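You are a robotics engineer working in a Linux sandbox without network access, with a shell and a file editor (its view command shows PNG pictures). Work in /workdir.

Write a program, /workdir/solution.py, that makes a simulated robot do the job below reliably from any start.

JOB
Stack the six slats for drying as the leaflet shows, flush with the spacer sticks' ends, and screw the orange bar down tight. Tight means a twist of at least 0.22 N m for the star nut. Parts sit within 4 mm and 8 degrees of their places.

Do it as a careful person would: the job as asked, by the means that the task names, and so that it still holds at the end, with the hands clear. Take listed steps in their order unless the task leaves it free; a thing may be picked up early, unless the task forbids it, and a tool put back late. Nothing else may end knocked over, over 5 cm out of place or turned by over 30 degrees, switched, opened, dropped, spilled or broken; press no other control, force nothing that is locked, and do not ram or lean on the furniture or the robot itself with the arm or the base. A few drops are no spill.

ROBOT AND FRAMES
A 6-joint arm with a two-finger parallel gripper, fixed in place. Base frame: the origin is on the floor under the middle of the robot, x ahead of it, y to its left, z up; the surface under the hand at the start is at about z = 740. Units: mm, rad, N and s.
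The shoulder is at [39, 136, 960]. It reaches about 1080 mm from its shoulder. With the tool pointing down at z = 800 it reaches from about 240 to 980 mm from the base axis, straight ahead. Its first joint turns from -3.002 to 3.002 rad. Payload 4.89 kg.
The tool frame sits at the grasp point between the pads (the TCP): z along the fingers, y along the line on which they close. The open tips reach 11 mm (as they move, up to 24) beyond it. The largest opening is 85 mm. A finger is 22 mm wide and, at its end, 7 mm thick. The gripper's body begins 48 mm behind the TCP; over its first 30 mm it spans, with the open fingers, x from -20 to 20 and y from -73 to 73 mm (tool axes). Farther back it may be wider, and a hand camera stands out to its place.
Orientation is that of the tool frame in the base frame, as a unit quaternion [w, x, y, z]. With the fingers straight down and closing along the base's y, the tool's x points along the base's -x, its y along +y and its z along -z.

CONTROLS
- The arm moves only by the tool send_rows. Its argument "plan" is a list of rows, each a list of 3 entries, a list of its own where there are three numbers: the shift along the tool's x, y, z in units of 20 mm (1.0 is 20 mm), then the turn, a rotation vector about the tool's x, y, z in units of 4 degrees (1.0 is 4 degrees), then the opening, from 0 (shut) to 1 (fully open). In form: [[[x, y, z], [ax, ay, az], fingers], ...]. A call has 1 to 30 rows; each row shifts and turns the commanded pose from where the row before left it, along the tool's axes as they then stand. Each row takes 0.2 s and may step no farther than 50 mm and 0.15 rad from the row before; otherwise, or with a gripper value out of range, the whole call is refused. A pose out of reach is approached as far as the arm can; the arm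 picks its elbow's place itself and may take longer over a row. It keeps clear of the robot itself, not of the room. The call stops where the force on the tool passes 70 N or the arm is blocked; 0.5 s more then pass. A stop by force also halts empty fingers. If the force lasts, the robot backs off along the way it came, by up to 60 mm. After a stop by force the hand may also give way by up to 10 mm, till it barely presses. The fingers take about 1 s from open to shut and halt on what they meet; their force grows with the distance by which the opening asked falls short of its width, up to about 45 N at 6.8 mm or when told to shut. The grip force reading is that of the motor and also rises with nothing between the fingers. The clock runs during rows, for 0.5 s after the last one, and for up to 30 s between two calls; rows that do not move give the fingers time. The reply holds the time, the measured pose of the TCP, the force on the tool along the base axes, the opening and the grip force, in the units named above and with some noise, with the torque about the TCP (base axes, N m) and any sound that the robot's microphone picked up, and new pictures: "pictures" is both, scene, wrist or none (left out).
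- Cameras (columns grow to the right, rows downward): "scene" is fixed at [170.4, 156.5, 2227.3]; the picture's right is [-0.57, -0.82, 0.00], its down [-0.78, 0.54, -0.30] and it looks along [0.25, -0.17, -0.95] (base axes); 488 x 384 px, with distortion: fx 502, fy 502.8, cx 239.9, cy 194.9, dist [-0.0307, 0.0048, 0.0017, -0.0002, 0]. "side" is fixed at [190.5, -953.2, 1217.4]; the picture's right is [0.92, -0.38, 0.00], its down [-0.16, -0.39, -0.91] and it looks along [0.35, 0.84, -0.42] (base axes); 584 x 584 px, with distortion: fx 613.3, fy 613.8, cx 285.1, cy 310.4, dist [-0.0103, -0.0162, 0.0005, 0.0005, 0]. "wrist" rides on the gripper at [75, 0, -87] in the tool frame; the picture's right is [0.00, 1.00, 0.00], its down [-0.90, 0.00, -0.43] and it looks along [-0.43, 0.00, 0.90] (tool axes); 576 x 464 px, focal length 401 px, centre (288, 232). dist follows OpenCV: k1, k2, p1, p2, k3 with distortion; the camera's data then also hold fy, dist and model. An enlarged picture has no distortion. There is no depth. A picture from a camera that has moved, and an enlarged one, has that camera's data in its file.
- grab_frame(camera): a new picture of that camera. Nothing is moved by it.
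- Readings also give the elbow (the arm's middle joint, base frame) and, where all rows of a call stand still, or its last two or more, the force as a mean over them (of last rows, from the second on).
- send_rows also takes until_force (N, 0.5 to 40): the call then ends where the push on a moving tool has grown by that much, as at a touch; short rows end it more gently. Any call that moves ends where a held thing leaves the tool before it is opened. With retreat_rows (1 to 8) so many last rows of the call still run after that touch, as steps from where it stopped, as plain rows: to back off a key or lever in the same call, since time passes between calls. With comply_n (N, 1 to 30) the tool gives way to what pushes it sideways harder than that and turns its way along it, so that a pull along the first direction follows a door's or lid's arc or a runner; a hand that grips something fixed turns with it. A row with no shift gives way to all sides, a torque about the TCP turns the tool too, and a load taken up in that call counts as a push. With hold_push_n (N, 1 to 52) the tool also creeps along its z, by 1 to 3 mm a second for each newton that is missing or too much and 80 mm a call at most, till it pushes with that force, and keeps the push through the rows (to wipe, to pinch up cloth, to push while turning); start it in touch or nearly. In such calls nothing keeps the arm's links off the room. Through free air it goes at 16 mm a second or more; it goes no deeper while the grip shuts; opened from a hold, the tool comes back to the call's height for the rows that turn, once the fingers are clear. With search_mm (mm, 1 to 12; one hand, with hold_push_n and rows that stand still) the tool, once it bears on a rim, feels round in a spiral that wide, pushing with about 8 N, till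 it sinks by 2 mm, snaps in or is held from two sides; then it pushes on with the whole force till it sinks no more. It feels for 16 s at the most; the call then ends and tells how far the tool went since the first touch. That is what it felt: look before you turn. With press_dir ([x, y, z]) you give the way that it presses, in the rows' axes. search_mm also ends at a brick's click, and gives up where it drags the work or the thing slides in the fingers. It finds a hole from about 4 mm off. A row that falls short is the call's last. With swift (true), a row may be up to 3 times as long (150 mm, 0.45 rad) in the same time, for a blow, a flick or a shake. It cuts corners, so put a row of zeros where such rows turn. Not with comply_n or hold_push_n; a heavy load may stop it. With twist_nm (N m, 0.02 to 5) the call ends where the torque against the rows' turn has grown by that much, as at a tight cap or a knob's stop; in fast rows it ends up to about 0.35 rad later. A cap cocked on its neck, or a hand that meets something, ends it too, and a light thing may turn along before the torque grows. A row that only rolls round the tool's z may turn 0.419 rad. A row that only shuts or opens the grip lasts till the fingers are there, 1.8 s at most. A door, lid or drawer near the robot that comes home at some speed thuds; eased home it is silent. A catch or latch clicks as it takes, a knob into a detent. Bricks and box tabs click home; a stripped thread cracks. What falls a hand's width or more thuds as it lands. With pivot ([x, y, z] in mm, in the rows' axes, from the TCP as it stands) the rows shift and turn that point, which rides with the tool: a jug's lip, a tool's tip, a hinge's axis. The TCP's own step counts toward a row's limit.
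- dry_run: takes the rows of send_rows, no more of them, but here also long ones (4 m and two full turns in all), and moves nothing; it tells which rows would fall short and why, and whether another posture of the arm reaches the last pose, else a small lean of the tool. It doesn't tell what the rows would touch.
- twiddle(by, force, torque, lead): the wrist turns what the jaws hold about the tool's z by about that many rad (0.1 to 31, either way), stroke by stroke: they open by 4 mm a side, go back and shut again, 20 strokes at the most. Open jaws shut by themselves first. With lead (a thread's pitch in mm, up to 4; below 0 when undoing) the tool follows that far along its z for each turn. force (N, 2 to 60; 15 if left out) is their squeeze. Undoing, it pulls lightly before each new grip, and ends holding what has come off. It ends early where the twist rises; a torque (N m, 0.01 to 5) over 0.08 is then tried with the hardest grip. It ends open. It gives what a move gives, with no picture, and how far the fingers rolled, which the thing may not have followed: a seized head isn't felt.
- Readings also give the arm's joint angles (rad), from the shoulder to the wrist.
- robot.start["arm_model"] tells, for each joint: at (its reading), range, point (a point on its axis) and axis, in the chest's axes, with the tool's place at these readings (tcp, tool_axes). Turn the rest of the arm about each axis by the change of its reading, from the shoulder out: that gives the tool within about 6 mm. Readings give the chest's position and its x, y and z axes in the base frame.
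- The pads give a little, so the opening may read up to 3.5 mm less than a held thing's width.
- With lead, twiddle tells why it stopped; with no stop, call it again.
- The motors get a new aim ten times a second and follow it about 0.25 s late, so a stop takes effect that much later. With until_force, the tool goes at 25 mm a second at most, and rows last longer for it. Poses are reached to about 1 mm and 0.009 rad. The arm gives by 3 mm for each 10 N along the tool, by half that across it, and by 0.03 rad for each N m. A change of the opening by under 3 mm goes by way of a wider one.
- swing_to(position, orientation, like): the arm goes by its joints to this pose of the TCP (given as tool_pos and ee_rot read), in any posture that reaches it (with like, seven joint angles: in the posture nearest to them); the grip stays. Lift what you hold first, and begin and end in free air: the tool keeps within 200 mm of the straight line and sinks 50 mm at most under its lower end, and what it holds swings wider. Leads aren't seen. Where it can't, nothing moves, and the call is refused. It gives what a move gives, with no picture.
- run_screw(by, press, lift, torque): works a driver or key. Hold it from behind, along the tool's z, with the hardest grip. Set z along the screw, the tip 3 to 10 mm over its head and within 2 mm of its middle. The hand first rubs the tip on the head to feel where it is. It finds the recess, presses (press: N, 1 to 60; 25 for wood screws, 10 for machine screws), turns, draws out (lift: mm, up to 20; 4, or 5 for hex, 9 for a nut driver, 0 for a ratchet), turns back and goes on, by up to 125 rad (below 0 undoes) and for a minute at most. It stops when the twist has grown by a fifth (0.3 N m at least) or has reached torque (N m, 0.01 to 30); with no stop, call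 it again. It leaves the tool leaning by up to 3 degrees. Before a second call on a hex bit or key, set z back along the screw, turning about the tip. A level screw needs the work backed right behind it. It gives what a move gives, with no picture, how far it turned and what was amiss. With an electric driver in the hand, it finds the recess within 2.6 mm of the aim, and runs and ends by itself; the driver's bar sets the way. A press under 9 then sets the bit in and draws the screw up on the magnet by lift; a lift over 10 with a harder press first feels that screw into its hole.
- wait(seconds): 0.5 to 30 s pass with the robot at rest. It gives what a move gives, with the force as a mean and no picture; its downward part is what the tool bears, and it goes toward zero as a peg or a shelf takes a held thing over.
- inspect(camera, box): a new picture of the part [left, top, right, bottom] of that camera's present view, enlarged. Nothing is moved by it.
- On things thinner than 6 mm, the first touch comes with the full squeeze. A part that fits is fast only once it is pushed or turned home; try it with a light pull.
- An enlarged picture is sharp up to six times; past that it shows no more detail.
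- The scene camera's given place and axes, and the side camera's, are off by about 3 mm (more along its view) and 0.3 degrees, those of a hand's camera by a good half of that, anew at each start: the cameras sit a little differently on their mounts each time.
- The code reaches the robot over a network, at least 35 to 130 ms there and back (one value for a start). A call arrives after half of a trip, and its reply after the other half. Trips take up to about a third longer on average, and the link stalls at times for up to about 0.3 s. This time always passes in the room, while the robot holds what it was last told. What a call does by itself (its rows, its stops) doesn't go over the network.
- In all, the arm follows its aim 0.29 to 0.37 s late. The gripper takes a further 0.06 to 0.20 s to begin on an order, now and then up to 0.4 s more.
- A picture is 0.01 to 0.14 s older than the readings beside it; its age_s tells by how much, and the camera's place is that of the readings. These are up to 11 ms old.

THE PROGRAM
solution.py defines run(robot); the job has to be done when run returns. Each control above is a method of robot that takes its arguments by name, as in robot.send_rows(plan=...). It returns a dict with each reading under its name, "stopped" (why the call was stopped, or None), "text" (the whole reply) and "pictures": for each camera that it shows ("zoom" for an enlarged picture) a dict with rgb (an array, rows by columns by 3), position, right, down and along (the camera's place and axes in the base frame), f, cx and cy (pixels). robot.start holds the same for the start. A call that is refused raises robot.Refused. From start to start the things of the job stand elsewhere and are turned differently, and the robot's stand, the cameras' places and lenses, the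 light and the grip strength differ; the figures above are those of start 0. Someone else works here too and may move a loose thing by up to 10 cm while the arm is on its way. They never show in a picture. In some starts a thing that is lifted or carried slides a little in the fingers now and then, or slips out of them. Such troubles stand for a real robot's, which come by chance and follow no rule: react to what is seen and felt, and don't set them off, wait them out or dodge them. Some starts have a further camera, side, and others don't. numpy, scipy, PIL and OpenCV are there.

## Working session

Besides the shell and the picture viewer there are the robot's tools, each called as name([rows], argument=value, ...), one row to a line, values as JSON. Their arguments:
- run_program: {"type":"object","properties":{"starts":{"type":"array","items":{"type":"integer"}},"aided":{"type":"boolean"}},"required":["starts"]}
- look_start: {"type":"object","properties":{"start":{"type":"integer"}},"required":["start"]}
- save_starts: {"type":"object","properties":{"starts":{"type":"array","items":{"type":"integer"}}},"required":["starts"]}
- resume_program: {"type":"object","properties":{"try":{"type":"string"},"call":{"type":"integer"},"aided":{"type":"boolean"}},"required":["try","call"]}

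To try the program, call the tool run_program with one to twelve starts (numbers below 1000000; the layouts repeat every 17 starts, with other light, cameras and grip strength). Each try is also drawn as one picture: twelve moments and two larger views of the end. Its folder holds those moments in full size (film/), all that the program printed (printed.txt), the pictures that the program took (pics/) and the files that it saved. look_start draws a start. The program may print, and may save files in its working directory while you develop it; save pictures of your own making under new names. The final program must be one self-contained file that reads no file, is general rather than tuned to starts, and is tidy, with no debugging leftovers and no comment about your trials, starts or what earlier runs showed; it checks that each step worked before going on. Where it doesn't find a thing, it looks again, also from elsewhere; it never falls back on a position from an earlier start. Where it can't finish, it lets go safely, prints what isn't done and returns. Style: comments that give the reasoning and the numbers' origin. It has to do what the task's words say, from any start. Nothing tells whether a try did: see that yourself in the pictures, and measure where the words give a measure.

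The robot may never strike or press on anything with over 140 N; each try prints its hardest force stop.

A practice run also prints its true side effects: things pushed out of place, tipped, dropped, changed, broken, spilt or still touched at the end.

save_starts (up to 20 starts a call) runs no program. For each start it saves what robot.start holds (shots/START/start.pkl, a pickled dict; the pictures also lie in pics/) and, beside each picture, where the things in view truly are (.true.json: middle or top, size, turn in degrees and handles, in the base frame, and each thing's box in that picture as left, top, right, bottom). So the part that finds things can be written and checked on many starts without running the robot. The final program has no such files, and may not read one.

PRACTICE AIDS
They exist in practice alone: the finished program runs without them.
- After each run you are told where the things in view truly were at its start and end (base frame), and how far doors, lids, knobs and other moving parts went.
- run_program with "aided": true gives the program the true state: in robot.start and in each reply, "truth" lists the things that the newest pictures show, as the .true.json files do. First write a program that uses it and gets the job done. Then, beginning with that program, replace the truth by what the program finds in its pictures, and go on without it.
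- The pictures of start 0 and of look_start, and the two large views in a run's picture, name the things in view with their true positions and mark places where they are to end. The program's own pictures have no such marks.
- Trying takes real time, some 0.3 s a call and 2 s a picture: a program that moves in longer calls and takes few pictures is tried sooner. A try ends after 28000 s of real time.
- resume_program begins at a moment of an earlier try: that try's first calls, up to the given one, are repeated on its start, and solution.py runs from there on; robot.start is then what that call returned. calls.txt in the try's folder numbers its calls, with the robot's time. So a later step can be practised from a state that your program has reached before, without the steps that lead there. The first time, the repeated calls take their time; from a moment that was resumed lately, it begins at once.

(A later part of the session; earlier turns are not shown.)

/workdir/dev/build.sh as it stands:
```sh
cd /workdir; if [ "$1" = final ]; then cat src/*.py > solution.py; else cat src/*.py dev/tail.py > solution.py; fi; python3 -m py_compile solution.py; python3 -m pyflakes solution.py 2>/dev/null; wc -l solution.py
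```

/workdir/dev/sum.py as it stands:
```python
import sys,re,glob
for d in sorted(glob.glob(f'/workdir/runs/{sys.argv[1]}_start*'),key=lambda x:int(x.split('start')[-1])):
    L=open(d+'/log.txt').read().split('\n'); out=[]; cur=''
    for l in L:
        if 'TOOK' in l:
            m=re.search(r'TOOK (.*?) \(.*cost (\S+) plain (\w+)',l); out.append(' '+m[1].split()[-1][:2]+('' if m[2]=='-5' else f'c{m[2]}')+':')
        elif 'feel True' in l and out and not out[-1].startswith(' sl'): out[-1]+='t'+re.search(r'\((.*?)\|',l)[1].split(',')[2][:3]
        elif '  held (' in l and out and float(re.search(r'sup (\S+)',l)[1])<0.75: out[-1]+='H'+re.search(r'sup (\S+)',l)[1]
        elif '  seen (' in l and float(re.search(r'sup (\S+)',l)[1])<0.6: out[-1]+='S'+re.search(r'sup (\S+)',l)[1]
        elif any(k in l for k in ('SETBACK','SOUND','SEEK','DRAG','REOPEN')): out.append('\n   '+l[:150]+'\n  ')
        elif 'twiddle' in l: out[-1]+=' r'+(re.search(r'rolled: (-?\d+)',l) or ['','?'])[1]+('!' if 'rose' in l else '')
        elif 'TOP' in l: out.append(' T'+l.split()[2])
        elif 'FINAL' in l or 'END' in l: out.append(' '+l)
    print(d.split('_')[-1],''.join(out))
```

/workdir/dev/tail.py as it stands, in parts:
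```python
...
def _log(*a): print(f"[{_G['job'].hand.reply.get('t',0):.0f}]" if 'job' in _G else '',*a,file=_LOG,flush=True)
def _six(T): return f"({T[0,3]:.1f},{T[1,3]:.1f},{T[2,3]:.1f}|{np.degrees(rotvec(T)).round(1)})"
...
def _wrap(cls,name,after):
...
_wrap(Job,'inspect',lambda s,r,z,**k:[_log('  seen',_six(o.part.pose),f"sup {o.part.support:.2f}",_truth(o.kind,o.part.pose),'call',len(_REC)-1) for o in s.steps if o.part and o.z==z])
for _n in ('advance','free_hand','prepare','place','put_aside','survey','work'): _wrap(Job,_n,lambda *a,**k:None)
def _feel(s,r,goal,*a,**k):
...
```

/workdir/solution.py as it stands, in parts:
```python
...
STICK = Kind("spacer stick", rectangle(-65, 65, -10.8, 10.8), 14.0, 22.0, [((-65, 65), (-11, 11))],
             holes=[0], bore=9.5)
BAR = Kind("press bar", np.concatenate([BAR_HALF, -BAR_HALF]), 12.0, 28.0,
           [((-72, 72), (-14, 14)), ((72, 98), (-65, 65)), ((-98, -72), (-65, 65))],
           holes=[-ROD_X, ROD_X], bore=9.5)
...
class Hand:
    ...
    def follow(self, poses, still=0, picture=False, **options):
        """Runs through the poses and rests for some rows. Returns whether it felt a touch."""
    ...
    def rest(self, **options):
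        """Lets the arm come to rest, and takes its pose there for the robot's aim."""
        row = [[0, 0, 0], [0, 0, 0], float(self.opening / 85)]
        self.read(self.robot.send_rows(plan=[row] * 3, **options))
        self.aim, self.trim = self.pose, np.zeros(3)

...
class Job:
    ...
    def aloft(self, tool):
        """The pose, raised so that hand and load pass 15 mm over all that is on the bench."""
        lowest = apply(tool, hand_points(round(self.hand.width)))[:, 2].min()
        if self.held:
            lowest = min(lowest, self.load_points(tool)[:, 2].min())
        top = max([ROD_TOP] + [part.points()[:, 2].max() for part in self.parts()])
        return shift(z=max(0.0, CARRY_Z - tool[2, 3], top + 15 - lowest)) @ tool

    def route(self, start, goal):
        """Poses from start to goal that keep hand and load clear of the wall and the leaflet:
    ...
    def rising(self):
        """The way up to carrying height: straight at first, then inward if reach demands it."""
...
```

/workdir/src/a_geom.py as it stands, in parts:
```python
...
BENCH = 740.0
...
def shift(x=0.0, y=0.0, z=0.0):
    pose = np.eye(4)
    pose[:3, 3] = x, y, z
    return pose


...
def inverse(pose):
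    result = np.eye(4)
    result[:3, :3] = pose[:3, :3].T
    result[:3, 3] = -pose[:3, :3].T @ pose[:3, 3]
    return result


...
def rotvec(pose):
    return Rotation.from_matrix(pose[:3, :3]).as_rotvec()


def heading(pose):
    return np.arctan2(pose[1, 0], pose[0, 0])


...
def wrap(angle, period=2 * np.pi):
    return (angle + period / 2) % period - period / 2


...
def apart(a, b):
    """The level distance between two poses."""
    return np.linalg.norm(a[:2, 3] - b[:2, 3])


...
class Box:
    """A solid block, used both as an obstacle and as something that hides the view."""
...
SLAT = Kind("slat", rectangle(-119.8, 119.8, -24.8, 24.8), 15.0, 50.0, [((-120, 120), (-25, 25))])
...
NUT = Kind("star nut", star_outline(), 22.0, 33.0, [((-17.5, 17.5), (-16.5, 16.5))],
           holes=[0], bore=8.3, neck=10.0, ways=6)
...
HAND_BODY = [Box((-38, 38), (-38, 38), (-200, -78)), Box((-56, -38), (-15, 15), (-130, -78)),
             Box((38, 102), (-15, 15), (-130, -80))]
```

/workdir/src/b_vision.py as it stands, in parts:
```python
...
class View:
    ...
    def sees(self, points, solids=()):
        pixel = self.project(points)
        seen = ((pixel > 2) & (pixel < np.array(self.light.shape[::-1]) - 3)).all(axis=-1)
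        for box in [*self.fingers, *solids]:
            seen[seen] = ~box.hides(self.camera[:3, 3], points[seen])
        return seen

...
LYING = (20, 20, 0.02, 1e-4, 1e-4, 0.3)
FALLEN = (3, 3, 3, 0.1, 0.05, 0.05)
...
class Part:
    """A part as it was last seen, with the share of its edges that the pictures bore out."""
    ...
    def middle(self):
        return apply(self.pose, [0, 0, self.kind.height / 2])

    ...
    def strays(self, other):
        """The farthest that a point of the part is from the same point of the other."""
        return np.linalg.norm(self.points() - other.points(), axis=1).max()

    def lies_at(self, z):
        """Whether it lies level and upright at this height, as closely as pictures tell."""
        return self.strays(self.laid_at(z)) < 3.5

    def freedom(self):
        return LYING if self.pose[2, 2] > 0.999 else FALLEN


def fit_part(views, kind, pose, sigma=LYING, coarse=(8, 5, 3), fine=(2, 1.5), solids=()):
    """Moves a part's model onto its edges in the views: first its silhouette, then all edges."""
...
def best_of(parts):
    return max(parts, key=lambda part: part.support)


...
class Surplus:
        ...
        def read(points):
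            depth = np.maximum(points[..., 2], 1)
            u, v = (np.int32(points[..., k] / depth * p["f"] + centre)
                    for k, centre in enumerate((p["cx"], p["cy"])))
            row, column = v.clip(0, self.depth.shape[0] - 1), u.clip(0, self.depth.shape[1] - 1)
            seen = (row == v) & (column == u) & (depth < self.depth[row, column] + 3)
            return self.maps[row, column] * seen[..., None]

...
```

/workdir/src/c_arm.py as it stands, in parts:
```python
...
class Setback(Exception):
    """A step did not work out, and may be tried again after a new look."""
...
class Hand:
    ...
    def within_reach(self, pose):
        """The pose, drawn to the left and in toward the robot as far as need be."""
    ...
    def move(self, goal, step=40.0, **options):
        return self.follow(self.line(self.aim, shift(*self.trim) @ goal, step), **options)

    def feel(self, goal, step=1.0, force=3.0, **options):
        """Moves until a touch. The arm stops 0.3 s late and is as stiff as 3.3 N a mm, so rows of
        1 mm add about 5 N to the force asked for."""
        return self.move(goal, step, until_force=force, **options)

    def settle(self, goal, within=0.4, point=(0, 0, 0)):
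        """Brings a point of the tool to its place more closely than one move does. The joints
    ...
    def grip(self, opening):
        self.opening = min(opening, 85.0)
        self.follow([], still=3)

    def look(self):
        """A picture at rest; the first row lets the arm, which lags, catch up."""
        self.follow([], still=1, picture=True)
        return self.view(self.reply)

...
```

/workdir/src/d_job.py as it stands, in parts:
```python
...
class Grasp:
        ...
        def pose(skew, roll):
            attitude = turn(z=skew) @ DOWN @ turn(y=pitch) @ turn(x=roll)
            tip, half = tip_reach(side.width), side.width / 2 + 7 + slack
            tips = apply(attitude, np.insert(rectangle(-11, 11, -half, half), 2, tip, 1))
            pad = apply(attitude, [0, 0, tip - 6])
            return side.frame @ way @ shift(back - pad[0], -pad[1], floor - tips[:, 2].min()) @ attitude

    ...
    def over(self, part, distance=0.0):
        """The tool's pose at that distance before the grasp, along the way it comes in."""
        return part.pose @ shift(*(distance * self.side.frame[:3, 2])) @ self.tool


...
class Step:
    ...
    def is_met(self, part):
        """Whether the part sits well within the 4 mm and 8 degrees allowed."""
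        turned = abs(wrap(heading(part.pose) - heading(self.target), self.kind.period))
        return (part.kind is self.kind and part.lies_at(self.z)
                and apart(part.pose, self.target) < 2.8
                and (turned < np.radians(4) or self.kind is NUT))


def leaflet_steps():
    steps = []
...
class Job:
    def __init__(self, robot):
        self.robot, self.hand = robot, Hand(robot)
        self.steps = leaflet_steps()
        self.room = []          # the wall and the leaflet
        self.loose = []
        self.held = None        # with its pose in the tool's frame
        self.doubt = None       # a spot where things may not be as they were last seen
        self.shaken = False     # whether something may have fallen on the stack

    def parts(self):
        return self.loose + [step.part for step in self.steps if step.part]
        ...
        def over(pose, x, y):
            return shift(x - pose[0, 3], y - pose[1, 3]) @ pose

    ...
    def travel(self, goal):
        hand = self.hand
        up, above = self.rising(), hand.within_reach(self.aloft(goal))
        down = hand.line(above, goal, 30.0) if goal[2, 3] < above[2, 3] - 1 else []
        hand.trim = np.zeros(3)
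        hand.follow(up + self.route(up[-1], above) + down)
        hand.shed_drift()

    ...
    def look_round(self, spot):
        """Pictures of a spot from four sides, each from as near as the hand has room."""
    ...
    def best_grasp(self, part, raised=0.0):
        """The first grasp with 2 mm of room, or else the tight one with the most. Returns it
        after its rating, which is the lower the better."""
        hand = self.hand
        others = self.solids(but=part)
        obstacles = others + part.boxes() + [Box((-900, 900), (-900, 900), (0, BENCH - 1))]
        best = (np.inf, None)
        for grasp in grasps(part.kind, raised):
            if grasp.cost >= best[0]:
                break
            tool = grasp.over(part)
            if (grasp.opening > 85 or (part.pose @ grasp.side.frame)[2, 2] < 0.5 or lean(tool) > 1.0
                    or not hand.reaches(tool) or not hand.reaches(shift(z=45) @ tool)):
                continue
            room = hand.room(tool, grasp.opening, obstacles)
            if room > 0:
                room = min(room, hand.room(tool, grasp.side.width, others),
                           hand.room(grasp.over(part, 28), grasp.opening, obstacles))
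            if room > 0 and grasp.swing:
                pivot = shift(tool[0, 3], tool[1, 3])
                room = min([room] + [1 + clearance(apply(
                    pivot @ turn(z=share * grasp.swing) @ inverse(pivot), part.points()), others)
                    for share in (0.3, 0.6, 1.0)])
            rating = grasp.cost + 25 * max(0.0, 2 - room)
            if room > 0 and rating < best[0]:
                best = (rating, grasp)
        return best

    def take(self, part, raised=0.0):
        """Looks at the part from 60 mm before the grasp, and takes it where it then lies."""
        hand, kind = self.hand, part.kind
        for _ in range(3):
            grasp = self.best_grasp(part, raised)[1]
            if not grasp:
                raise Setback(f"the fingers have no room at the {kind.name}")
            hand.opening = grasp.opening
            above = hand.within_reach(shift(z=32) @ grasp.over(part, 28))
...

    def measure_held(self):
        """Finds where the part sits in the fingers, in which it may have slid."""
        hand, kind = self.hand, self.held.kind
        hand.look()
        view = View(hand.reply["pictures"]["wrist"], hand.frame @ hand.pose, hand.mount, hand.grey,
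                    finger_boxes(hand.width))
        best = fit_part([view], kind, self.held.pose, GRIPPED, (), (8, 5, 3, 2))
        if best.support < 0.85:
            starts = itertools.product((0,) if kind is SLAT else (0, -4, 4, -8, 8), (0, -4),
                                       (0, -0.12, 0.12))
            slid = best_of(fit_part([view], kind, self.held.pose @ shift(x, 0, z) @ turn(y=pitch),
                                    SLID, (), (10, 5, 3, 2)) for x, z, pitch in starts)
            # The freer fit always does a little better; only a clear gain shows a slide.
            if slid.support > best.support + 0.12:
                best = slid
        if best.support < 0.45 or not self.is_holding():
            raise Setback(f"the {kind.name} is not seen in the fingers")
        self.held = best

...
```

View /workdir/dev/a.png

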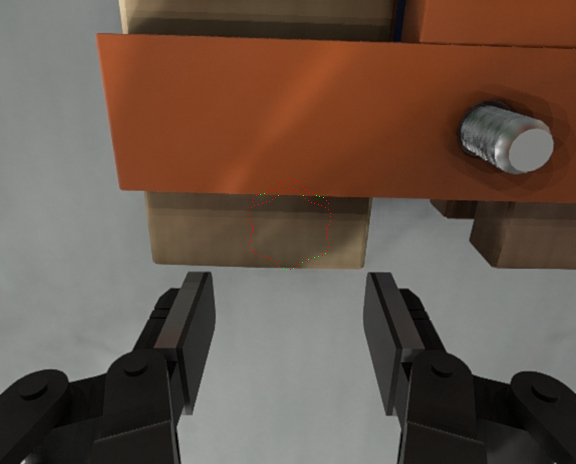

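```bash
cd /workdir; python3 - <<'E'
import re,glob,numpy as np
np.set_printoptions(precision=2,suppress=True)
err=[];seen=[];true=[]
for f in glob.glob('runs/01[467]_start*/log.txt'):
    L=open(f).read().split('\n'); kind=''
    for i,l in enumerate(L):
        if 'TOOK' in l: kind=l
        if 'slat' in kind and 'let go' in l and 'plain True' in kind and 'feel True' in L[i-1] and 'seen' in L[i+1]:
            err.append([float(x) for x in re.search(r'err \[(.*?)\]',L[i-1])[1].split()])
        m=re.search(r'seen \((.*?),(.*?),(.*?)\|(.*?)\).*truth-est \[(.*?)\]',l)
        if m and float(m[3]) in (764,793,822):
            e=[float(x) for x in m[5].split()]; seen.append([*e[:2],float(m[3]),f.split('/')[1]]); true.append([float(m[1])+e[0],abs(float(m[2])+e[1])-40])
err=np.array(err); print(len(err),err.mean(0),err.std(0),np.sort(np.linalg.norm(err,axis=1))[-12:])
S=np.array([s[:3] for s in seen]); print('truth-est x pct',np.percentile(S[:,0],[0,5,25,50,75,95,100]),'y',np.percentile(S[:,1],[0,5,50,95,100]))
T=np.array(true); print('true x',np.percentile(T[:,0],[0,5,50,95,100]),'y',np.percentile(T[:,1],[0,5,50,95,100]))
for r in sorted({s[3] for s in seen}): print(r[4:],[round(s[0],1) for s in seen if s[3]==r],end='; ')
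E
```

```text
107 [0.07 0.03] [0.43 0.52] [0.92 1.   1.   1.02 1.08 1.08 1.12 1.24 1.24 1.3  1.34 2.  ]
truth-est x pct [-2.   -1.1  -0.5  -0.1   0.9   2.77  4.4 ] y [-1.  -0.5  0.2  0.9  1.2]
true x [-1.   -0.97  0.2   1.37  1.9 ] y [-1.8  -1.4   0.15  1.1   1.5 ]
start1 [0.2, 0.0, 0.1, -0.0, -0.3, -0.3, 0.4, 0.3, -1.0]; start10 [2.1, -0.6, 2.2, -0.7, -0.7, -0.8, 0.0, -0.1, -1.0, -1.2, -0.6]; start15 [2.6, -0.1, -1.5, -0.1, -0.4, -0.7, -0.3, 0.1, -0.5]; start4 [3.8, 3.8, -0.1, 3.2, -0.5, -0.5, -0.1, 0.4, 0.1, 0.9]; start5 [1.2, 1.5, -1.3, 1.9, 1.4, -0.2, -0.4, -0.5, 0.1]; start7 [2.2, 2.9, 0.2, 3.2, 3.3, 0.3, 0.4, 0.0, 0.7]; start0 [2.6, 2.1, -1.2, -1.1, 1.8, -0.2, -0.2, -0.1, -0.8]; start11 [-0.9, -0.4, 2.6, -0.7, -0.0, 4.4, 0.2, 0.1, -0.1, -0.4]; start15 [2.0, -1.0, -0.5, -0.7, 1.7, -0.8, -0.5, -0.6, -0.4]; start3 [-0.1, 2.0, -0.9, -0.0, -0.5, -1.1, -0.2, -0.3, -0.1]; start6 [-0.0, 2.8, -0.2, 2.9, 0.1, 2.7, -0.4, -0.2, -0.1, -0.0]; start9 [-0.2, -0.3, -0.7, -0.3, -0.2, -1.0, -0.9, -0.5, -0.5, -0.5, 0.1]; start19 [-0.8, -0.9, 0.1, -1.0, -1.5, -0.5, -0.8, -0.0, -2.0, -0.6]; start22 [1.1, 1.0, 1.7, 2.7, -0.0, -0.2, -0.0, -0.6, -0.9]; start25 [1.6, 1.3, 0.9, 2.1, 2.2, -0.0, -0.1, -0.3, -0.2]; start27 [2.3, 2.6, -0.6, -1.3, -1.1, 2.6, -0.2, -0.2, -0.5]; start29 [0.2, 0.4, -0.0, -0.0, 0.1, 0.0, -0.3, -0.5, 0.2]; start30 [-0.6, -0.5, 0.1, -0.1, -0.4, 0.9, -0.0, 0.8, -0.1]; start31 [3.4, 2.2, 1.4, 2.4, 2.1, 2.0, -0.0, -0.0, -0.6]; start33 [1.7, 1.4, 2.0, -0.3, -0.5, -1.7, 0.0, 0.1, -0.5]; 
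```

```bash
cd /workdir; python3 - <<'E'
def sub(f,a,b):
    s=open(f).read(); assert s.count(a)==1,(f,a,s.count(a)); open(f,'w').write(s.replace(a,b))
A='src/a_geom.py'; B='src/b_vision.py'; D='src/d_job.py'; T='dev/tail.py'
sub(A,"Box((38, 102), (-15, 15), (-130, -80))]","Box((38, 105), (-18, 18), (-130, -77))]")
sub(D,'''        """Whether the part sits well within the 4 mm and 8 degrees allowed."""
        turned = abs(wrap(heading(part.pose) - heading(self.target), self.kind.period))
        return (part.kind is self.kind and part.lies_at(self.z)
                and apart(part.pose, self.target) < 2.8
                and (turned < np.radians(4) or self.kind is NUT))
''','''        """Whether the part sits well within the 4 mm and 8 degrees allowed."""
        x, y, _ = part.pose[:3, 3] - self.target[:3, 3]
        if self.kind is SLAT and -7 < x < 0:
            x = 0.0             # the end wall stops it at -3, but its shadow makes that seem more
        turned = abs(wrap(heading(part.pose) - heading(self.target), self.kind.period))
        return (part.kind is self.kind and part.lies_at(self.z) and np.hypot(x, y) < 2.8
                and (turned * self.kind.radius < 5 or self.kind is NUT))
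''')
sub(D,'''        self.shaken = False     # whether something may have fallen on the stack
''','''        self.shaken = False     # whether something may have fallen on the stack
        self.failed = []        # the tool's poses at grasps that came to nothing
''')
sub(D,'''        """The first grasp with 2 mm of room, or else the tight one with the most. Returns it
        after its rating, which is the lower the better."""''','''        """The first grasp with 2 mm of room, or else the tight one with the most, and rather not
        one that has failed. Returns it after its rating, which is the lower the better."""''')
sub(D,'''            rating = grasp.cost + 25 * max(0.0, 2 - room)
''','''            failures = sum(apart(tool, other) < 12 and abs(tool - other)[:3, :3].max() < 0.25
                           for other in self.failed)
            rating = grasp.cost + 25 * max(0.0, 2 - room) + 20 * failures
''')
old=open(D).read(); a=old.index('    def take(self'); b=old.index('    def measure_held')
new='''    def locate(self, part, views):
        """A part in new pictures; one that lies flat may have been pushed some way."""
        kind, solids = part.kind, self.solids(but=part)
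        fits = [fit_part(views, kind, part.pose, LYING, (20, 12, 6, 3), (3, 2), solids)
                ] if part.lies_at(BENCH) else []
        return best_of(fits + [fit_part(views, kind, part.pose, part.freedom(), (), (5, 3, 2), solids)])

    def approach(self, part, raised):
        """Brings the hand to 60 mm before a grasp of the part, and makes sure of where it lies."""
        hand, kind = self.hand, part.kind
        for _ in range(3):
            grasp = self.best_grasp(part, raised)[1]
            if not grasp:
                raise Setback(f"the fingers have no room at the {kind.name}")
            hand.opening = grasp.opening
            above = hand.within_reach(shift(z=32) @ grasp.over(part, 28))
            if apart(hand.aim, above) < 25 and abs(rotvec(inverse(hand.aim) @ above)).max() < 0.3:
                hand.move(above)
            else:
                self.travel(above)
            view, points = hand.look(), part.points()
            seen = self.locate(part, [view])
            hidden = view.sees(points, self.solids(but=part)).sum() < 0.7 * view.sees(points).sum()
            if hidden or seen.support < 0.45:
                seen = self.locate(part, self.look_round(part.middle()))
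                if seen.support < 0.45:
                    self.loose.remove(part)
                    raise Setback(f"the {kind.name} is not where it was")
                hand.opening = grasp.opening
                self.travel(above)
            elif part.freedom() is FALLEN:
                return grasp    # one picture cannot better what four sides have shown
            moved, part.pose = seen.strays(part), seen.pose
            if moved < 4:
                return grasp
        raise Setback(f"the {kind.name} is not seen clearly")

    def take(self, part, raised=0.0):
        hand, kind = self.hand, part.kind
        grasp = self.approach(part, raised)
        tool = grasp.over(part)
        self.failed.append(tool)
        hand.move(grasp.over(part, 28), 16.0)
        hand.settle(grasp.over(part, 28), 0.8)
        if hand.feel(tool, 2.5, 6.0):
            raise Setback(f"the fingers met something at the {kind.name}")
        hand.settle(tool, 0.8)
        hand.grip(0.0)
        least, most = (29, 40) if kind is NUT else (grasp.side.width - 4.5, grasp.side.width + 2)
        if not least < hand.width < most:
            hand.grip(grasp.opening)
            raise Setback(f"the fingers did not close on the {kind.name}")
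        self.failed.pop()
        self.loose.remove(part)
        self.held = Part(kind, shift(z=(inverse(hand.pose) @ tool)[2, 3]) @ grasp.held)
        return grasp

'''
open(D,'w').write(old[:a]+new+old[b:])
sub(T,"for _n in ('advance',","_wrap(Job,'look_round',lambda s,r,p:_log('  round',np.array(p),len(r)))\nfor _n in ('advance',")
E
sh dev/build.sh; python3 dev/t12.py | cut -c1-150
```

```text
1928 solution.py
0 sl:-5 sl:-5 st:-5g6 st:-5 sl:-5 sl:-5 st:39->(-309,92) st:42->(177,-108) sl:-5 sl:11 ba:-5 nu:-5 nu:-5 t 4
1 sl:-5 sl:-5 st:-5g6 st:-5 sl:-5 sl:-5 st:-5 st:30->(-210,12) sl:-5 sl:5 ba:-5 nu:-5 nu:36->(-210,60) t 2
2 sl:-5 sl:-5 st:-5g6 st:-5 sl:-5 sl:-5 st:-3 st:8 sl:-5 sl:-5 ba:-5 nu:36->(180,120) nu:60->(216,-28) t 3
3 sl:-5 sl:-5 st:-5g6 st:-5 sl:-5 sl:-5 st:-5 st:38->(240,77) sl:-5 sl:-5 ba:-5 nu:-5 nu:24 t 1
4 sl:-5 sl:-5 st:-5g6 st:-5 sl:-5 sl:-5 st:-5 st:-5 sl:-5 sl:-5 ba:-5 nu:49->(-214,-60) nu:49->(214,31) t 3
5 sl:-5 sl:-5 st:-5g6 st:-5 sl:-5 sl:-5 st:32->(-330,120) st:100->(297,113) sl:-5 sl:-5 ba:-5 nu:-5 nu:60->(-353,-121) t 2
6 sl:-5 sl:-5 st:-5g6 st:-5 sl:-5 sl:-5 st:-5 st:30->(252,45) sl:-5 sl:8 ba:-5 nu:-5 nu:-5 t 1
7 sl:-5 sl:-5 st:-5g6 st:-5 sl:-5 sl:-5 st:-5 st:-5 sl:-5 sl:-5 ba:-5 nu:-5 nu:-5 t 0
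8 sl:-5 sl:-5 st:-5g6 st:-5 sl:-5 sl:-5 st:-5 st:-5 sl:-5 sl:-5 ba:-5 nu:36->(180,120) nu:49->(-353,-30) t 1
9 sl:-5 sl:-5 st:-5g6 st:-5 sl:-5 sl:-5 st:-5 st:-5 sl:-5 sl:-5 ba:-5 nu:-5 nu:-5 t 0
10 sl:-5 sl:-5 st:-5g6 st:-5 sl:-5 sl:-5 st:43->(313,-20) st:74->(-276,-5) sl:-5 sl:36 ba:-5 nu:-5 nu:-5 t 1
11 sl:-5 sl:-5 st:-5g6 st:-5 sl:-5 sl:-5 st:-5 st:-5 sl:0 sl:3 ba:-5 nu:-5 nu:-5 t 1
12 sl:-5 sl:-5 st:-5g6 st:-5 sl:-5 sl:-5 st:-5 st:43->(269,8) sl:-5 sl:0 ba:-5 nu:-5 nu:-5 t 1
13 sl:-5 sl:-5 st:-5g6 st:-5 sl:-5 sl:-5 st:-5 st:-5 sl:-5 sl:0 ba:-5 nu:-5 nu:-5 t 1
14 sl:-5 sl:-5 st:-5g6 st:-5 sl:-5 sl:-3 st:-5 st:43->(257,2) sl:-5 sl:16 ba:-5 nu:-5 nu:49->(-211,63) t 2
15 sl:-5 sl:-5 st:-5g6 st:-5 sl:-5 sl:-5 st:-5 st:-5 sl:40->(-205,-90) sl:91->(-348,-23) ba:-5 nu:-5 nu:49->(179,124) t 11
16 sl:-5 sl:-5 st:-5g6 st:-5 sl:-5 sl:-5 st:49->(-294,60) st:85->(288,56) sl:-5 sl:-5 ba:-5 nu:-5 nu:30 t 1
```

```bash
cd /workdir; cat > dev/stress.py <<'E'

# ======== development only: lets parts fall in mid-carry, to exercise the recovery
_S={'n':0,'kinds':{}}
_otravel=Job.travel
def _travel(s,goal):
    h=s.hand
    if 'rng' not in _S: _S['rng']=np.random.default_rng(int(abs(_REC[0][2]['pictures']['wrist']['rgb'].astype(float).sum()))%100000+SEED)
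    rng=_S['rng']
    if s.held and _S.pop('fresh',0) and _S['n']<4 and _S['kinds'].get(s.held.kind,0)<2 and rng.random()<{SLAT:.12,STICK:.25,BAR:.4,NUT:.6}[s.held.kind]:
        _S['n']+=1; _S['kinds'][s.held.kind]=_S['kinds'].get(s.held.kind,0)+1
        up,above=s.rising(),h.within_reach(s.aloft(goal)); rest=s.route(up[-1],above); k=int(rng.integers(1,len(rest)+1))
        h.trim=np.zeros(3); h.follow(up+rest[:k]); h.opening=85.; h.follow(rest[k:k+2],still=1); h.opening=0.; h.follow([],still=6)
        _log('INJECT',s.held.kind.name,_six(h.pose)); raise Setback('injected')
    _otravel(s,goal)
Job.travel=_travel
_wrap(Job,'take',lambda s,r,*a:_S.update(fresh=r.plain))
E
cat > dev/build.sh <<'E'
cd /workdir
if [ "$1" = final ]; then cat src/*.py > solution.py
elif [ "$1" = stress ]; then (cat src/*.py dev/tail.py; echo "SEED=$2"; cat dev/stress.py) > solution.py
else cat src/*.py dev/tail.py > solution.py; fi
python3 -m py_compile solution.py; python3 -m pyflakes solution.py 2>/dev/null; wc -l solution.py
E
sed -i "s/('SETBACK','SOUND'/('INJECT','SETBACK','SOUND'/" dev/sum.py; sed -i "s/elif any(k in l/elif 'injected' in l: pass\n        elif any(k in l/" dev/sum.py; sh dev/build.sh stress 1; cp -r src dev/src_018
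```

```text
1945 solution.py
```

run_program(starts=[19,7,9,13,12,8], aided=true)

```text
start 19: the program ran to its end; ended at 1952 s after 664 calls; force stops 0; side effects: none; picture: runs/018_start19/film.png
truly, at the start (base frame, mm): fresh sawn slat middle [757.0, -13.0, 747.0], turned -52.0 degrees; fresh sawn slat middle [459.0, -324.0, 747.0], turned -42.0 degrees; spacer stick middle [971.0, -134.0, 747.0], turned -146.0 degrees; spacer stick middle [608.0, -566.0, 747.0], turned -43.0 degrees; fresh sawn slat middle [815.0, 43.0, 747.0], turned -45.0 degrees; fresh sawn slat middle [418.0, -393.0, 747.0], turned -45.0 degrees; spacer stick middle [843.0, -265.0, 747.0], turned 29.0 degrees; spacer stick middle [626.0, -527.0, 747.0], turned 136.0 degrees; fresh sawn slat middle [865.0, 145.0, 747.0], turned 152.0 degrees; fresh sawn slat middle [390.0, -577.0, 747.0], turned -22.0 degrees; press bar middle [596.0, -101.0, 746.0], turned -127.0 degrees; star nut middle [735.0, -344.0, 751.0], turned 137.0 degrees; star nut middle [557.0, -318.0, 751.0], turned 77.0 degrees; brown mailer left inner wall middle [121.0, -647.0, 741.0], turned to 0.0 degrees (shut 90.0, open 0.0); brown mailer left wall top middle [95.0, -673.0, 741.0], turned to 0.0 degrees (shut 90.0, open 0.0); brown mailer left outer wall middle [68.0, -700.0, 741.0], turned to 0.0 degrees (shut 90.0, open 0.0)
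truly, at the end (base frame, mm): fresh sawn slat middle [711.0, -266.0, 771.0], turned 45.0 degrees; fresh sawn slat middle [711.0, -266.0, 800.0], turned 45.0 degrees; spacer stick middle [622.0, -297.0, 786.0], turned 136.0 degrees; spacer stick middle [742.0, -177.0, 814.0], turned -45.0 degrees; fresh sawn slat middle [654.0, -209.0, 800.0], turned 45.0 degrees; fresh sawn slat middle [711.0, -265.0, 829.0], turned 45.0 degrees; spacer stick middle [743.0, -177.0, 786.0], turned -45.0 degrees; spacer stick middle [622.0, -297.0, 815.0], turned 135.0 degrees; fresh sawn slat middle [654.0, -209.0, 771.0], turned -135.0 degrees; fresh sawn slat middle [654.0, -208.0, 829.0], turned 45.0 degrees; press bar middle [682.0, -236.0, 842.0], turned 45.0 degrees; star nut middle [742.0, -177.0, 859.0], turned -134.0 degrees; star nut middle [622.0, -297.0, 859.0], turned 139.0 degrees
truly, parts that move: brown mailer left inner wall turns from 90 (shut) to 0 (open) degrees: 0 at the start, 0 to 0 on the way, 0 at the end; brown mailer left wall top turns from 90 (shut) to 0 (open) degrees: 0 at the start, 0 to 0 on the way, 0 at the end; brown mailer left outer wall turns from 90 (shut) to 0 (open) degrees: 0 at the start, 0 to 0 on the way, 0 at the end; workshop door lever turns from 0 (shut) to 40 (open) degrees: -0 at the start, -0 to -0 on the way, -0 at the end; brown mailer left front ear turns from 90 (shut) to 0 (open) degrees: -0 at the start, -0 to -0 on the way, -0 at the end
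Trying again: injected.
Trying again: injected.
Trying again: injected.
Trying again: injected.
Done: the slats are stacked and both star nuts are tight.

start 7: the program ran to its end; ended at 1879 s after 734 calls; force stops 0; side effects: none; picture: runs/018_start7/film.png
truly, at the start (base frame, mm): fresh sawn slat middle [361.0, 476.0, 747.0], turned 48.0 degrees; fresh sawn slat middle [643.0, 167.0, 747.0], turned 44.0 degrees; spacer stick middle [488.0, 595.0, 747.0], turned -48.0 degrees; spacer stick middle [815.0, 352.0, 747.0], turned -71.0 degrees; fresh sawn slat middle [298.0, 553.0, 747.0], turned 46.0 degrees; fresh sawn slat middle [706.0, 107.0, 747.0], turned -140.0 degrees; spacer stick middle [635.0, 557.0, 747.0], turned -56.0 degrees; spacer stick middle [924.0, 263.0, 747.0], turned 82.0 degrees; fresh sawn slat middle [285.0, 665.0, 747.0], turned 36.0 degrees; fresh sawn slat middle [827.0, 43.0, 747.0], turned 29.0 degrees; press bar middle [466.0, 279.0, 746.0], turned -44.0 degrees; star nut middle [381.0, 401.0, 751.0], turned -44.0 degrees; star nut middle [537.0, 160.0, 751.0], turned 53.0 degrees
truly, at the end (base frame, mm): fresh sawn slat middle [619.0, 426.0, 800.0], turned -45.0 degrees; fresh sawn slat middle [619.0, 426.0, 829.0], turned -45.0 degrees; spacer stick middle [531.0, 460.0, 786.0], turned 45.0 degrees; spacer stick middle [651.0, 340.0, 815.0], turned -135.0 degrees; fresh sawn slat middle [619.0, 427.0, 771.0], turned -45.0 degrees; fresh sawn slat middle [563.0, 371.0, 800.0], turned 135.0 degrees; spacer stick middle [651.0, 339.0, 786.0], turned -135.0 degrees; spacer stick middle [531.0, 459.0, 815.0], turned 45.0 degrees; fresh sawn slat middle [571.0, 377.0, 829.0], turned -45.0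 degrees; fresh sawn slat middle [562.0, 371.0, 771.0], turned -45.0 degrees; press bar middle [476.0, 399.0, 801.0], turned -37.0 degrees; star nut middle [323.0, 459.0, 751.0], turned -2.0 degrees; star nut middle [537.0, 160.0, 751.0], turned 53.0 degrees; leaflet middle [801.0, 611.0, 873.0], turned -41.0 degrees
truly, parts that move: brown mailer left inner wall turns from 90 (shut) to 0 (open) degrees: 0 at the start, 0 to 0 on the way, 0 at the end; brown mailer left wall top turns from 90 (shut) to 0 (open) degrees: 0 at the start, 0 to 0 on the way, 0 at the end; brown mailer left front ear turns from 90 (shut) to 0 (open) degrees: -0 at the start, -0 to -0 on the way, -0 at the end; brown mailer left outer wall turns from 90 (shut) to 0 (open) degrees: 0 at the start, 0 to 0 on the way, 0 at the end; brown mailer left lid wing turns from 90 (shut) to 0 (open) degrees: 0 at the start, 0 to 0 on the way, 0 at the end
Trying again: the fingers met something at the slat.
Trying again: injected.
Trying again: injected.
Trying again: injected.
Trying again: injected.
Trying again: the arm fell short of its aim.
Trying again: the arm fell short of its aim.
Trying again: the arm fell short of its aim.
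Trying again: the arm fell short of its aim.
Not finished: the arm fell short of its aim. Still to do: press bar, star nut, star nut.

start 9: the program ran to its end; ended at 1526 s after 541 calls; force stops 0; side effects: none; picture: runs/018_start9/film.png
truly, at the start (base frame, mm): fresh sawn slat middle [548.0, 82.0, 747.0], turned 4.0 degrees; fresh sawn slat middle [518.0, -309.0, 747.0], turned 2.0 degrees; spacer stick middle [704.0, 194.0, 747.0], turned -93.0 degrees; spacer stick middle [738.0, -229.0, 747.0], turned -108.0 degrees; fresh sawn slat middle [519.0, 197.0, 747.0], turned 1.0 degrees; fresh sawn slat middle [545.0, -382.0, 747.0], turned 1.0 degrees; spacer stick middle [814.0, 282.0, 747.0], turned 4.0 degrees; spacer stick middle [746.0, -377.0, 747.0], turned -87.0 degrees; fresh sawn slat middle [593.0, 319.0, 747.0], turned 170.0 degrees; fresh sawn slat middle [581.0, -497.0, 747.0], turned -12.0 degrees; press bar middle [483.0, -87.0, 746.0], turned -95.0 degrees; star nut middle [762.0, 74.0, 751.0], turned 8.0 degrees; star nut middle [566.0, -232.0, 751.0], turned -174.0 degrees; leaflet middle [932.0, -34.0, 873.0], turned -92.0 degrees
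truly, at the end (base frame, mm): fresh sawn slat middle [548.0, 82.0, 747.0], turned 4.0 degrees; fresh sawn slat middle [518.0, -309.0, 747.0], turned 2.0 degrees; spacer stick middle [757.0, -36.0, 747.0], turned -104.0 degrees; spacer stick middle [738.0, -229.0, 747.0], turned -108.0 degrees; fresh sawn slat middle [519.0, 197.0, 747.0], turned 1.0 degrees; fresh sawn slat middle [545.0, -382.0, 747.0], turned 1.0 degrees; spacer stick middle [651.0, 0.0, 786.0], turned 0.0 degrees; spacer stick middle [785.0, -52.0, 747.0], turned -111.0 degrees; fresh sawn slat middle [610.0, -86.0, 771.0], turned 90.0 degrees; fresh sawn slat middle [690.0, -86.0, 771.0], turned -90.0 degrees; press bar middle [483.0, -87.0, 746.0], turned -95.0 degrees; star nut middle [762.0, 74.0, 751.0], turned 8.0 degrees; star nut middle [566.0, -232.0, 751.0], turned -174.0 degrees; leaflet middle [932.0, -34.0, 873.0], turned -92.0 degrees
truly, parts that move: workshop door lever turns from 0 (shut) to 40 (open) degrees: -0 at the start, -0 to -0 on the way, -0 at the end; brown mailer left inner wall turns from 90 (shut) to 0 (open) degrees: 0 at the start, 0 to 0 on the way, 0 at the end; brown mailer left wall top turns from 90 (shut) to 0 (open) degrees: 0 at the start, 0 to 0 on the way, 0 at the end; brown mailer left outer wall turns from 90 (shut) to 0 (open) degrees: 0 at the start, 0 to 0 on the way, 0 at the end; brown mailer left front ear turns from 90 (shut) to 0 (open) degrees: -0 at the start, -0 to -0 on the way, -0 at the end
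Trying again: the slat is not where it was.
Trying again: injected.
Trying again: the spacer stick does not go into its place.
Trying again: the fingers met something at the spacer stick.
Trying again: the fingers met something at the spacer stick.
Trying again: the fingers met something at the spacer stick.
Trying again: the fingers met something at the spacer stick.
Trying again: the fingers met something at the spacer stick.
Trying again: the fingers met something at the spacer stick.
Not finished: the fingers met something at the spacer stick. Still to do: spacer stick, slat, slat, spacer stick, spacer stick, slat, slat, press bar, star nut, star nut.

start 13: the program ran to its end; ended at 2085 s after 797 calls; force stops 0; side effects: none; picture: runs/018_start13/film.png
truly, at the start (base frame, mm): fresh sawn slat middle [377.0, 540.0, 747.0], turned 31.0 degrees; fresh sawn slat middle [626.0, 190.0, 747.0], turned 46.0 degrees; spacer stick middle [515.0, 641.0, 747.0], turned 147.0 degrees; spacer stick middle [803.0, 435.0, 747.0], turned -30.0 degrees; fresh sawn slat middle [283.0, 597.0, 747.0], turned 45.0 degrees; fresh sawn slat middle [676.0, 137.0, 747.0], turned 45.0 degrees; spacer stick middle [435.0, 786.0, 747.0], turned 114.0 degrees; spacer stick middle [886.0, 294.0, 747.0], turned -73.0 degrees; fresh sawn slat middle [203.0, 634.0, 747.0], turned 40.0 degrees; fresh sawn slat middle [840.0, 50.0, 747.0], turned 69.0 degrees; press bar middle [421.0, 306.0, 746.0], turned -44.0 degrees; star nut middle [254.0, 409.0, 751.0], turned -121.0 degrees; star nut middle [566.0, 248.0, 751.0], turned -49.0 degrees
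truly, at the end (base frame, mm): fresh sawn slat middle [583.0, 463.0, 800.0], turned -45.0 degrees; fresh sawn slat middle [527.0, 406.0, 800.0], turned 135.0 degrees; spacer stick middle [495.0, 495.0, 815.0], turned 45.0 degrees; spacer stick middle [616.0, 374.0, 814.0], turned 45.0 degrees; fresh sawn slat middle [526.0, 406.0, 771.0], turned -45.0 degrees; fresh sawn slat middle [528.0, 406.0, 829.0], turned -45.0 degrees; spacer stick middle [495.0, 495.0, 786.0], turned 44.0 degrees; spacer stick middle [615.0, 376.0, 786.0], turned -139.0 degrees; fresh sawn slat middle [584.0, 463.0, 829.0], turned -45.0 degrees; fresh sawn slat middle [583.0, 463.0, 771.0], turned -45.0 degrees; press bar middle [556.0, 435.0, 842.0], turned -45.0 degrees; star nut middle [495.0, 495.0, 860.0], turned -70.0 degrees; star nut middle [615.0, 375.0, 859.0], turned -114.0 degrees
truly, parts that move: workshop door lever turns from 0 (shut) to 40 (open) degrees: -0 at the start, -0 to -0 on the way, -0 at the end; brown mailer left inner wall turns from 90 (shut) to 0 (open) degrees: 0 at the start, 0 to 0 on the way, 0 at the end; brown mailer left wall top turns from 90 (shut) to 0 (open) degrees: 0 at the start, 0 to 0 on the way, 0 at the end; brown mailer left outer wall turns from 90 (shut) to 0 (open) degrees: 0 at the start, 0 to 0 on the way, 0 at the end; brown mailer left front ear turns from 90 (shut) to 0 (open) degrees: -0 at the start, -0 to -0 on the way, -0 at the end
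Trying again: the fingers met something at the slat.
Trying again: injected.
Trying again: injected.
Trying again: stopped in row 12: the held thing left the tool.
Trying again: injected.
Trying again: stopped in row 8: the held thing left the tool.
Trying again: stopped in row 11: the held thing left the tool.
Trying again: stopped in row 12: the held thing left the tool.
Done: the slats are stacked and both star nuts are tight.

start 12: the program ran to its end; ended at 2442 s after 868 calls; force stops 0; side effects: none; picture: runs/018_start12/film.png
truly, at the start (base frame, mm): fresh sawn slat middle [368.0, 555.0, 747.0], turned 44.0 degrees; fresh sawn slat middle [665.0, 237.0, 747.0], turned 46.0 degrees; spacer stick middle [440.0, 702.0, 747.0], turned -45.0 degrees; spacer stick middle [802.0, 371.0, 747.0], turned -46.0 degrees; fresh sawn slat middle [306.0, 606.0, 747.0], turned 47.0 degrees; fresh sawn slat middle [708.0, 169.0, 747.0], turned 49.0 degrees; spacer stick middle [523.0, 713.0, 747.0], turned -46.0 degrees; spacer stick middle [965.0, 427.0, 747.0], turned 44.0 degrees; fresh sawn slat middle [329.0, 794.0, 747.0], turned 28.0 degrees; fresh sawn slat middle [941.0, 203.0, 747.0], turned -149.0 degrees; press bar middle [465.0, 341.0, 746.0], turned 143.0 degrees; star nut middle [338.0, 417.0, 751.0], turned -46.0 degrees; star nut middle [557.0, 218.0, 751.0], turned 51.0 degrees
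truly, at the end (base frame, mm): fresh sawn slat middle [619.0, 499.0, 829.0], turned -45.0 degrees; fresh sawn slat middle [562.0, 442.0, 800.0], turned -45.0 degrees; spacer stick middle [531.0, 531.0, 786.0], turned 45.0 degrees; spacer stick middle [531.0, 530.0, 815.0], turned 45.0 degrees; fresh sawn slat middle [563.0, 442.0, 771.0], turned -45.0 degrees; fresh sawn slat middle [619.0, 498.0, 800.0], turned -45.0 degrees; spacer stick middle [651.0, 410.0, 786.0], turned 45.0 degrees; spacer stick middle [650.0, 410.0, 814.0], turned 45.0 degrees; fresh sawn slat middle [563.0, 441.0, 829.0], turned -45.0 degrees; fresh sawn slat middle [618.0, 498.0, 771.0], turned 134.0 degrees; press bar middle [590.0, 471.0, 842.0], turned 135.0 degrees; star nut middle [650.0, 410.0, 859.0], turned -124.0 degrees; star nut middle [530.0, 530.0, 860.0], turned 156.0 degrees
truly, parts that move: workshop door lever turns from 0 (shut) to 40 (open) degrees: -0 at the start, -0 to -0 on the way, -0 at the end; brown mailer left inner wall turns from 90 (shut) to 0 (open) degrees: 0 at the start, 0 to 0 on the way, 0 at the end; brown mailer left wall top turns from 90 (shut) to 0 (open) degrees: 0 at the start, 0 to 0 on the way, 0 at the end; brown mailer left back ear turns from 90 (shut) to 0 (open) degrees: 0 at the start, 0 to 0 on the way, 0 at the end; brown mailer left front ear turns from 90 (shut) to 0 (open) degrees: -0 at the start, -0 to -0 on the way, -0 at the end
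Trying again: injected.
Trying again: injected.
Trying again: injected.
Trying again: injected.
Done: the slats are stacked and both star nuts are tight.

start 8: the program ran to its end; ended at 1674 s after 580 calls; force stops 0; side effects: none; picture: runs/018_start8/film.png
truly, at the start (base frame, mm): fresh sawn slat middle [329.0, 413.0, 747.0], turned 52.0 degrees; fresh sawn slat middle [645.0, 140.0, 747.0], turned 43.0 degrees; spacer stick middle [501.0, 564.0, 747.0], turned 43.0 degrees; spacer stick middle [906.0, 186.0, 747.0], turned -171.0 degrees; fresh sawn slat middle [306.0, 526.0, 747.0], turned 40.0 degrees; fresh sawn slat middle [691.0, 80.0, 747.0], turned 46.0 degrees; spacer stick middle [439.0, 739.0, 747.0], turned 26.0 degrees; spacer stick middle [913.0, 364.0, 747.0], turned -123.0 degrees; fresh sawn slat middle [228.0, 566.0, 747.0], turned 43.0 degrees; fresh sawn slat middle [821.0, -57.0, 747.0], turned 10.0 degrees; press bar middle [434.0, 254.0, 746.0], turned -54.0 degrees; star nut middle [213.0, 668.0, 751.0], turned -43.0 degrees; star nut middle [662.0, 419.0, 751.0], turned -38.0 degrees; workshop door lever middle [-130.0, 396.0, 1021.0], turned to -0.0 degrees (shut 0.0, open 40.0)
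truly, at the end (base frame, mm): fresh sawn slat middle [583.0, 391.0, 771.0], turned -45.0 degrees; fresh sawn slat middle [526.0, 335.0, 800.0], turned -45.0 degrees; spacer stick middle [495.0, 425.0, 786.0], turned 45.0 degrees; spacer stick middle [496.0, 424.0, 815.0], turned -135.0 degrees; fresh sawn slat middle [583.0, 392.0, 829.0], turned -45.0 degrees; fresh sawn slat middle [583.0, 392.0, 800.0], turned -45.0 degrees; spacer stick middle [615.0, 303.0, 786.0], turned 45.0 degrees; spacer stick middle [616.0, 304.0, 814.0], turned 45.0 degrees; fresh sawn slat middle [527.0, 335.0, 829.0], turned -45.0 degrees; fresh sawn slat middle [527.0, 335.0, 771.0], turned -45.0 degrees; press bar middle [555.0, 363.0, 842.0], turned 135.0 degrees; star nut middle [615.0, 304.0, 859.0], turned -64.0 degrees; star nut middle [495.0, 424.0, 860.0], turned -23.0 degrees; leaflet middle [727.0, 595.0, 873.0], turned -44.0 degrees
truly, parts that move: workshop door lever turns from 0 (shut) to 40 (open) degrees: -0 at the start, -0 to -0 on the way, -0 at the end; brown mailer left inner wall turns from 90 (shut) to 0 (open) degrees: 0 at the start, 0 to 0 on the way, 0 at the end; brown mailer left wall top turns from 90 (shut) to 0 (open) degrees: 0 at the start, 0 to 0 on the way, 0 at the end; brown mailer left front ear turns from 90 (shut) to 0 (open) degrees: -0 at the start, -0 to -0 on the way, -0 at the end; brown mailer left outer wall turns from 90 (shut) to 0 (open) degrees: 0 at the start, 0 to 0 on the way, 0 at the end; brown mailer left lid wing turns from 90 (shut) to 0 (open) degrees: 0 at the start, 0 to 0 on the way, 0 at the end; brown mailer left back ear turns from 90 (shut) to 0 (open) degrees: 0 at the start, 0 to 0 on the way, 0 at the end
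Trying again: the fingers met something at the slat.
Trying again: injected.
Trying again: the fingers have no room at the spacer stick.
Done: the slats are stacked and both star nuts are tight.
```

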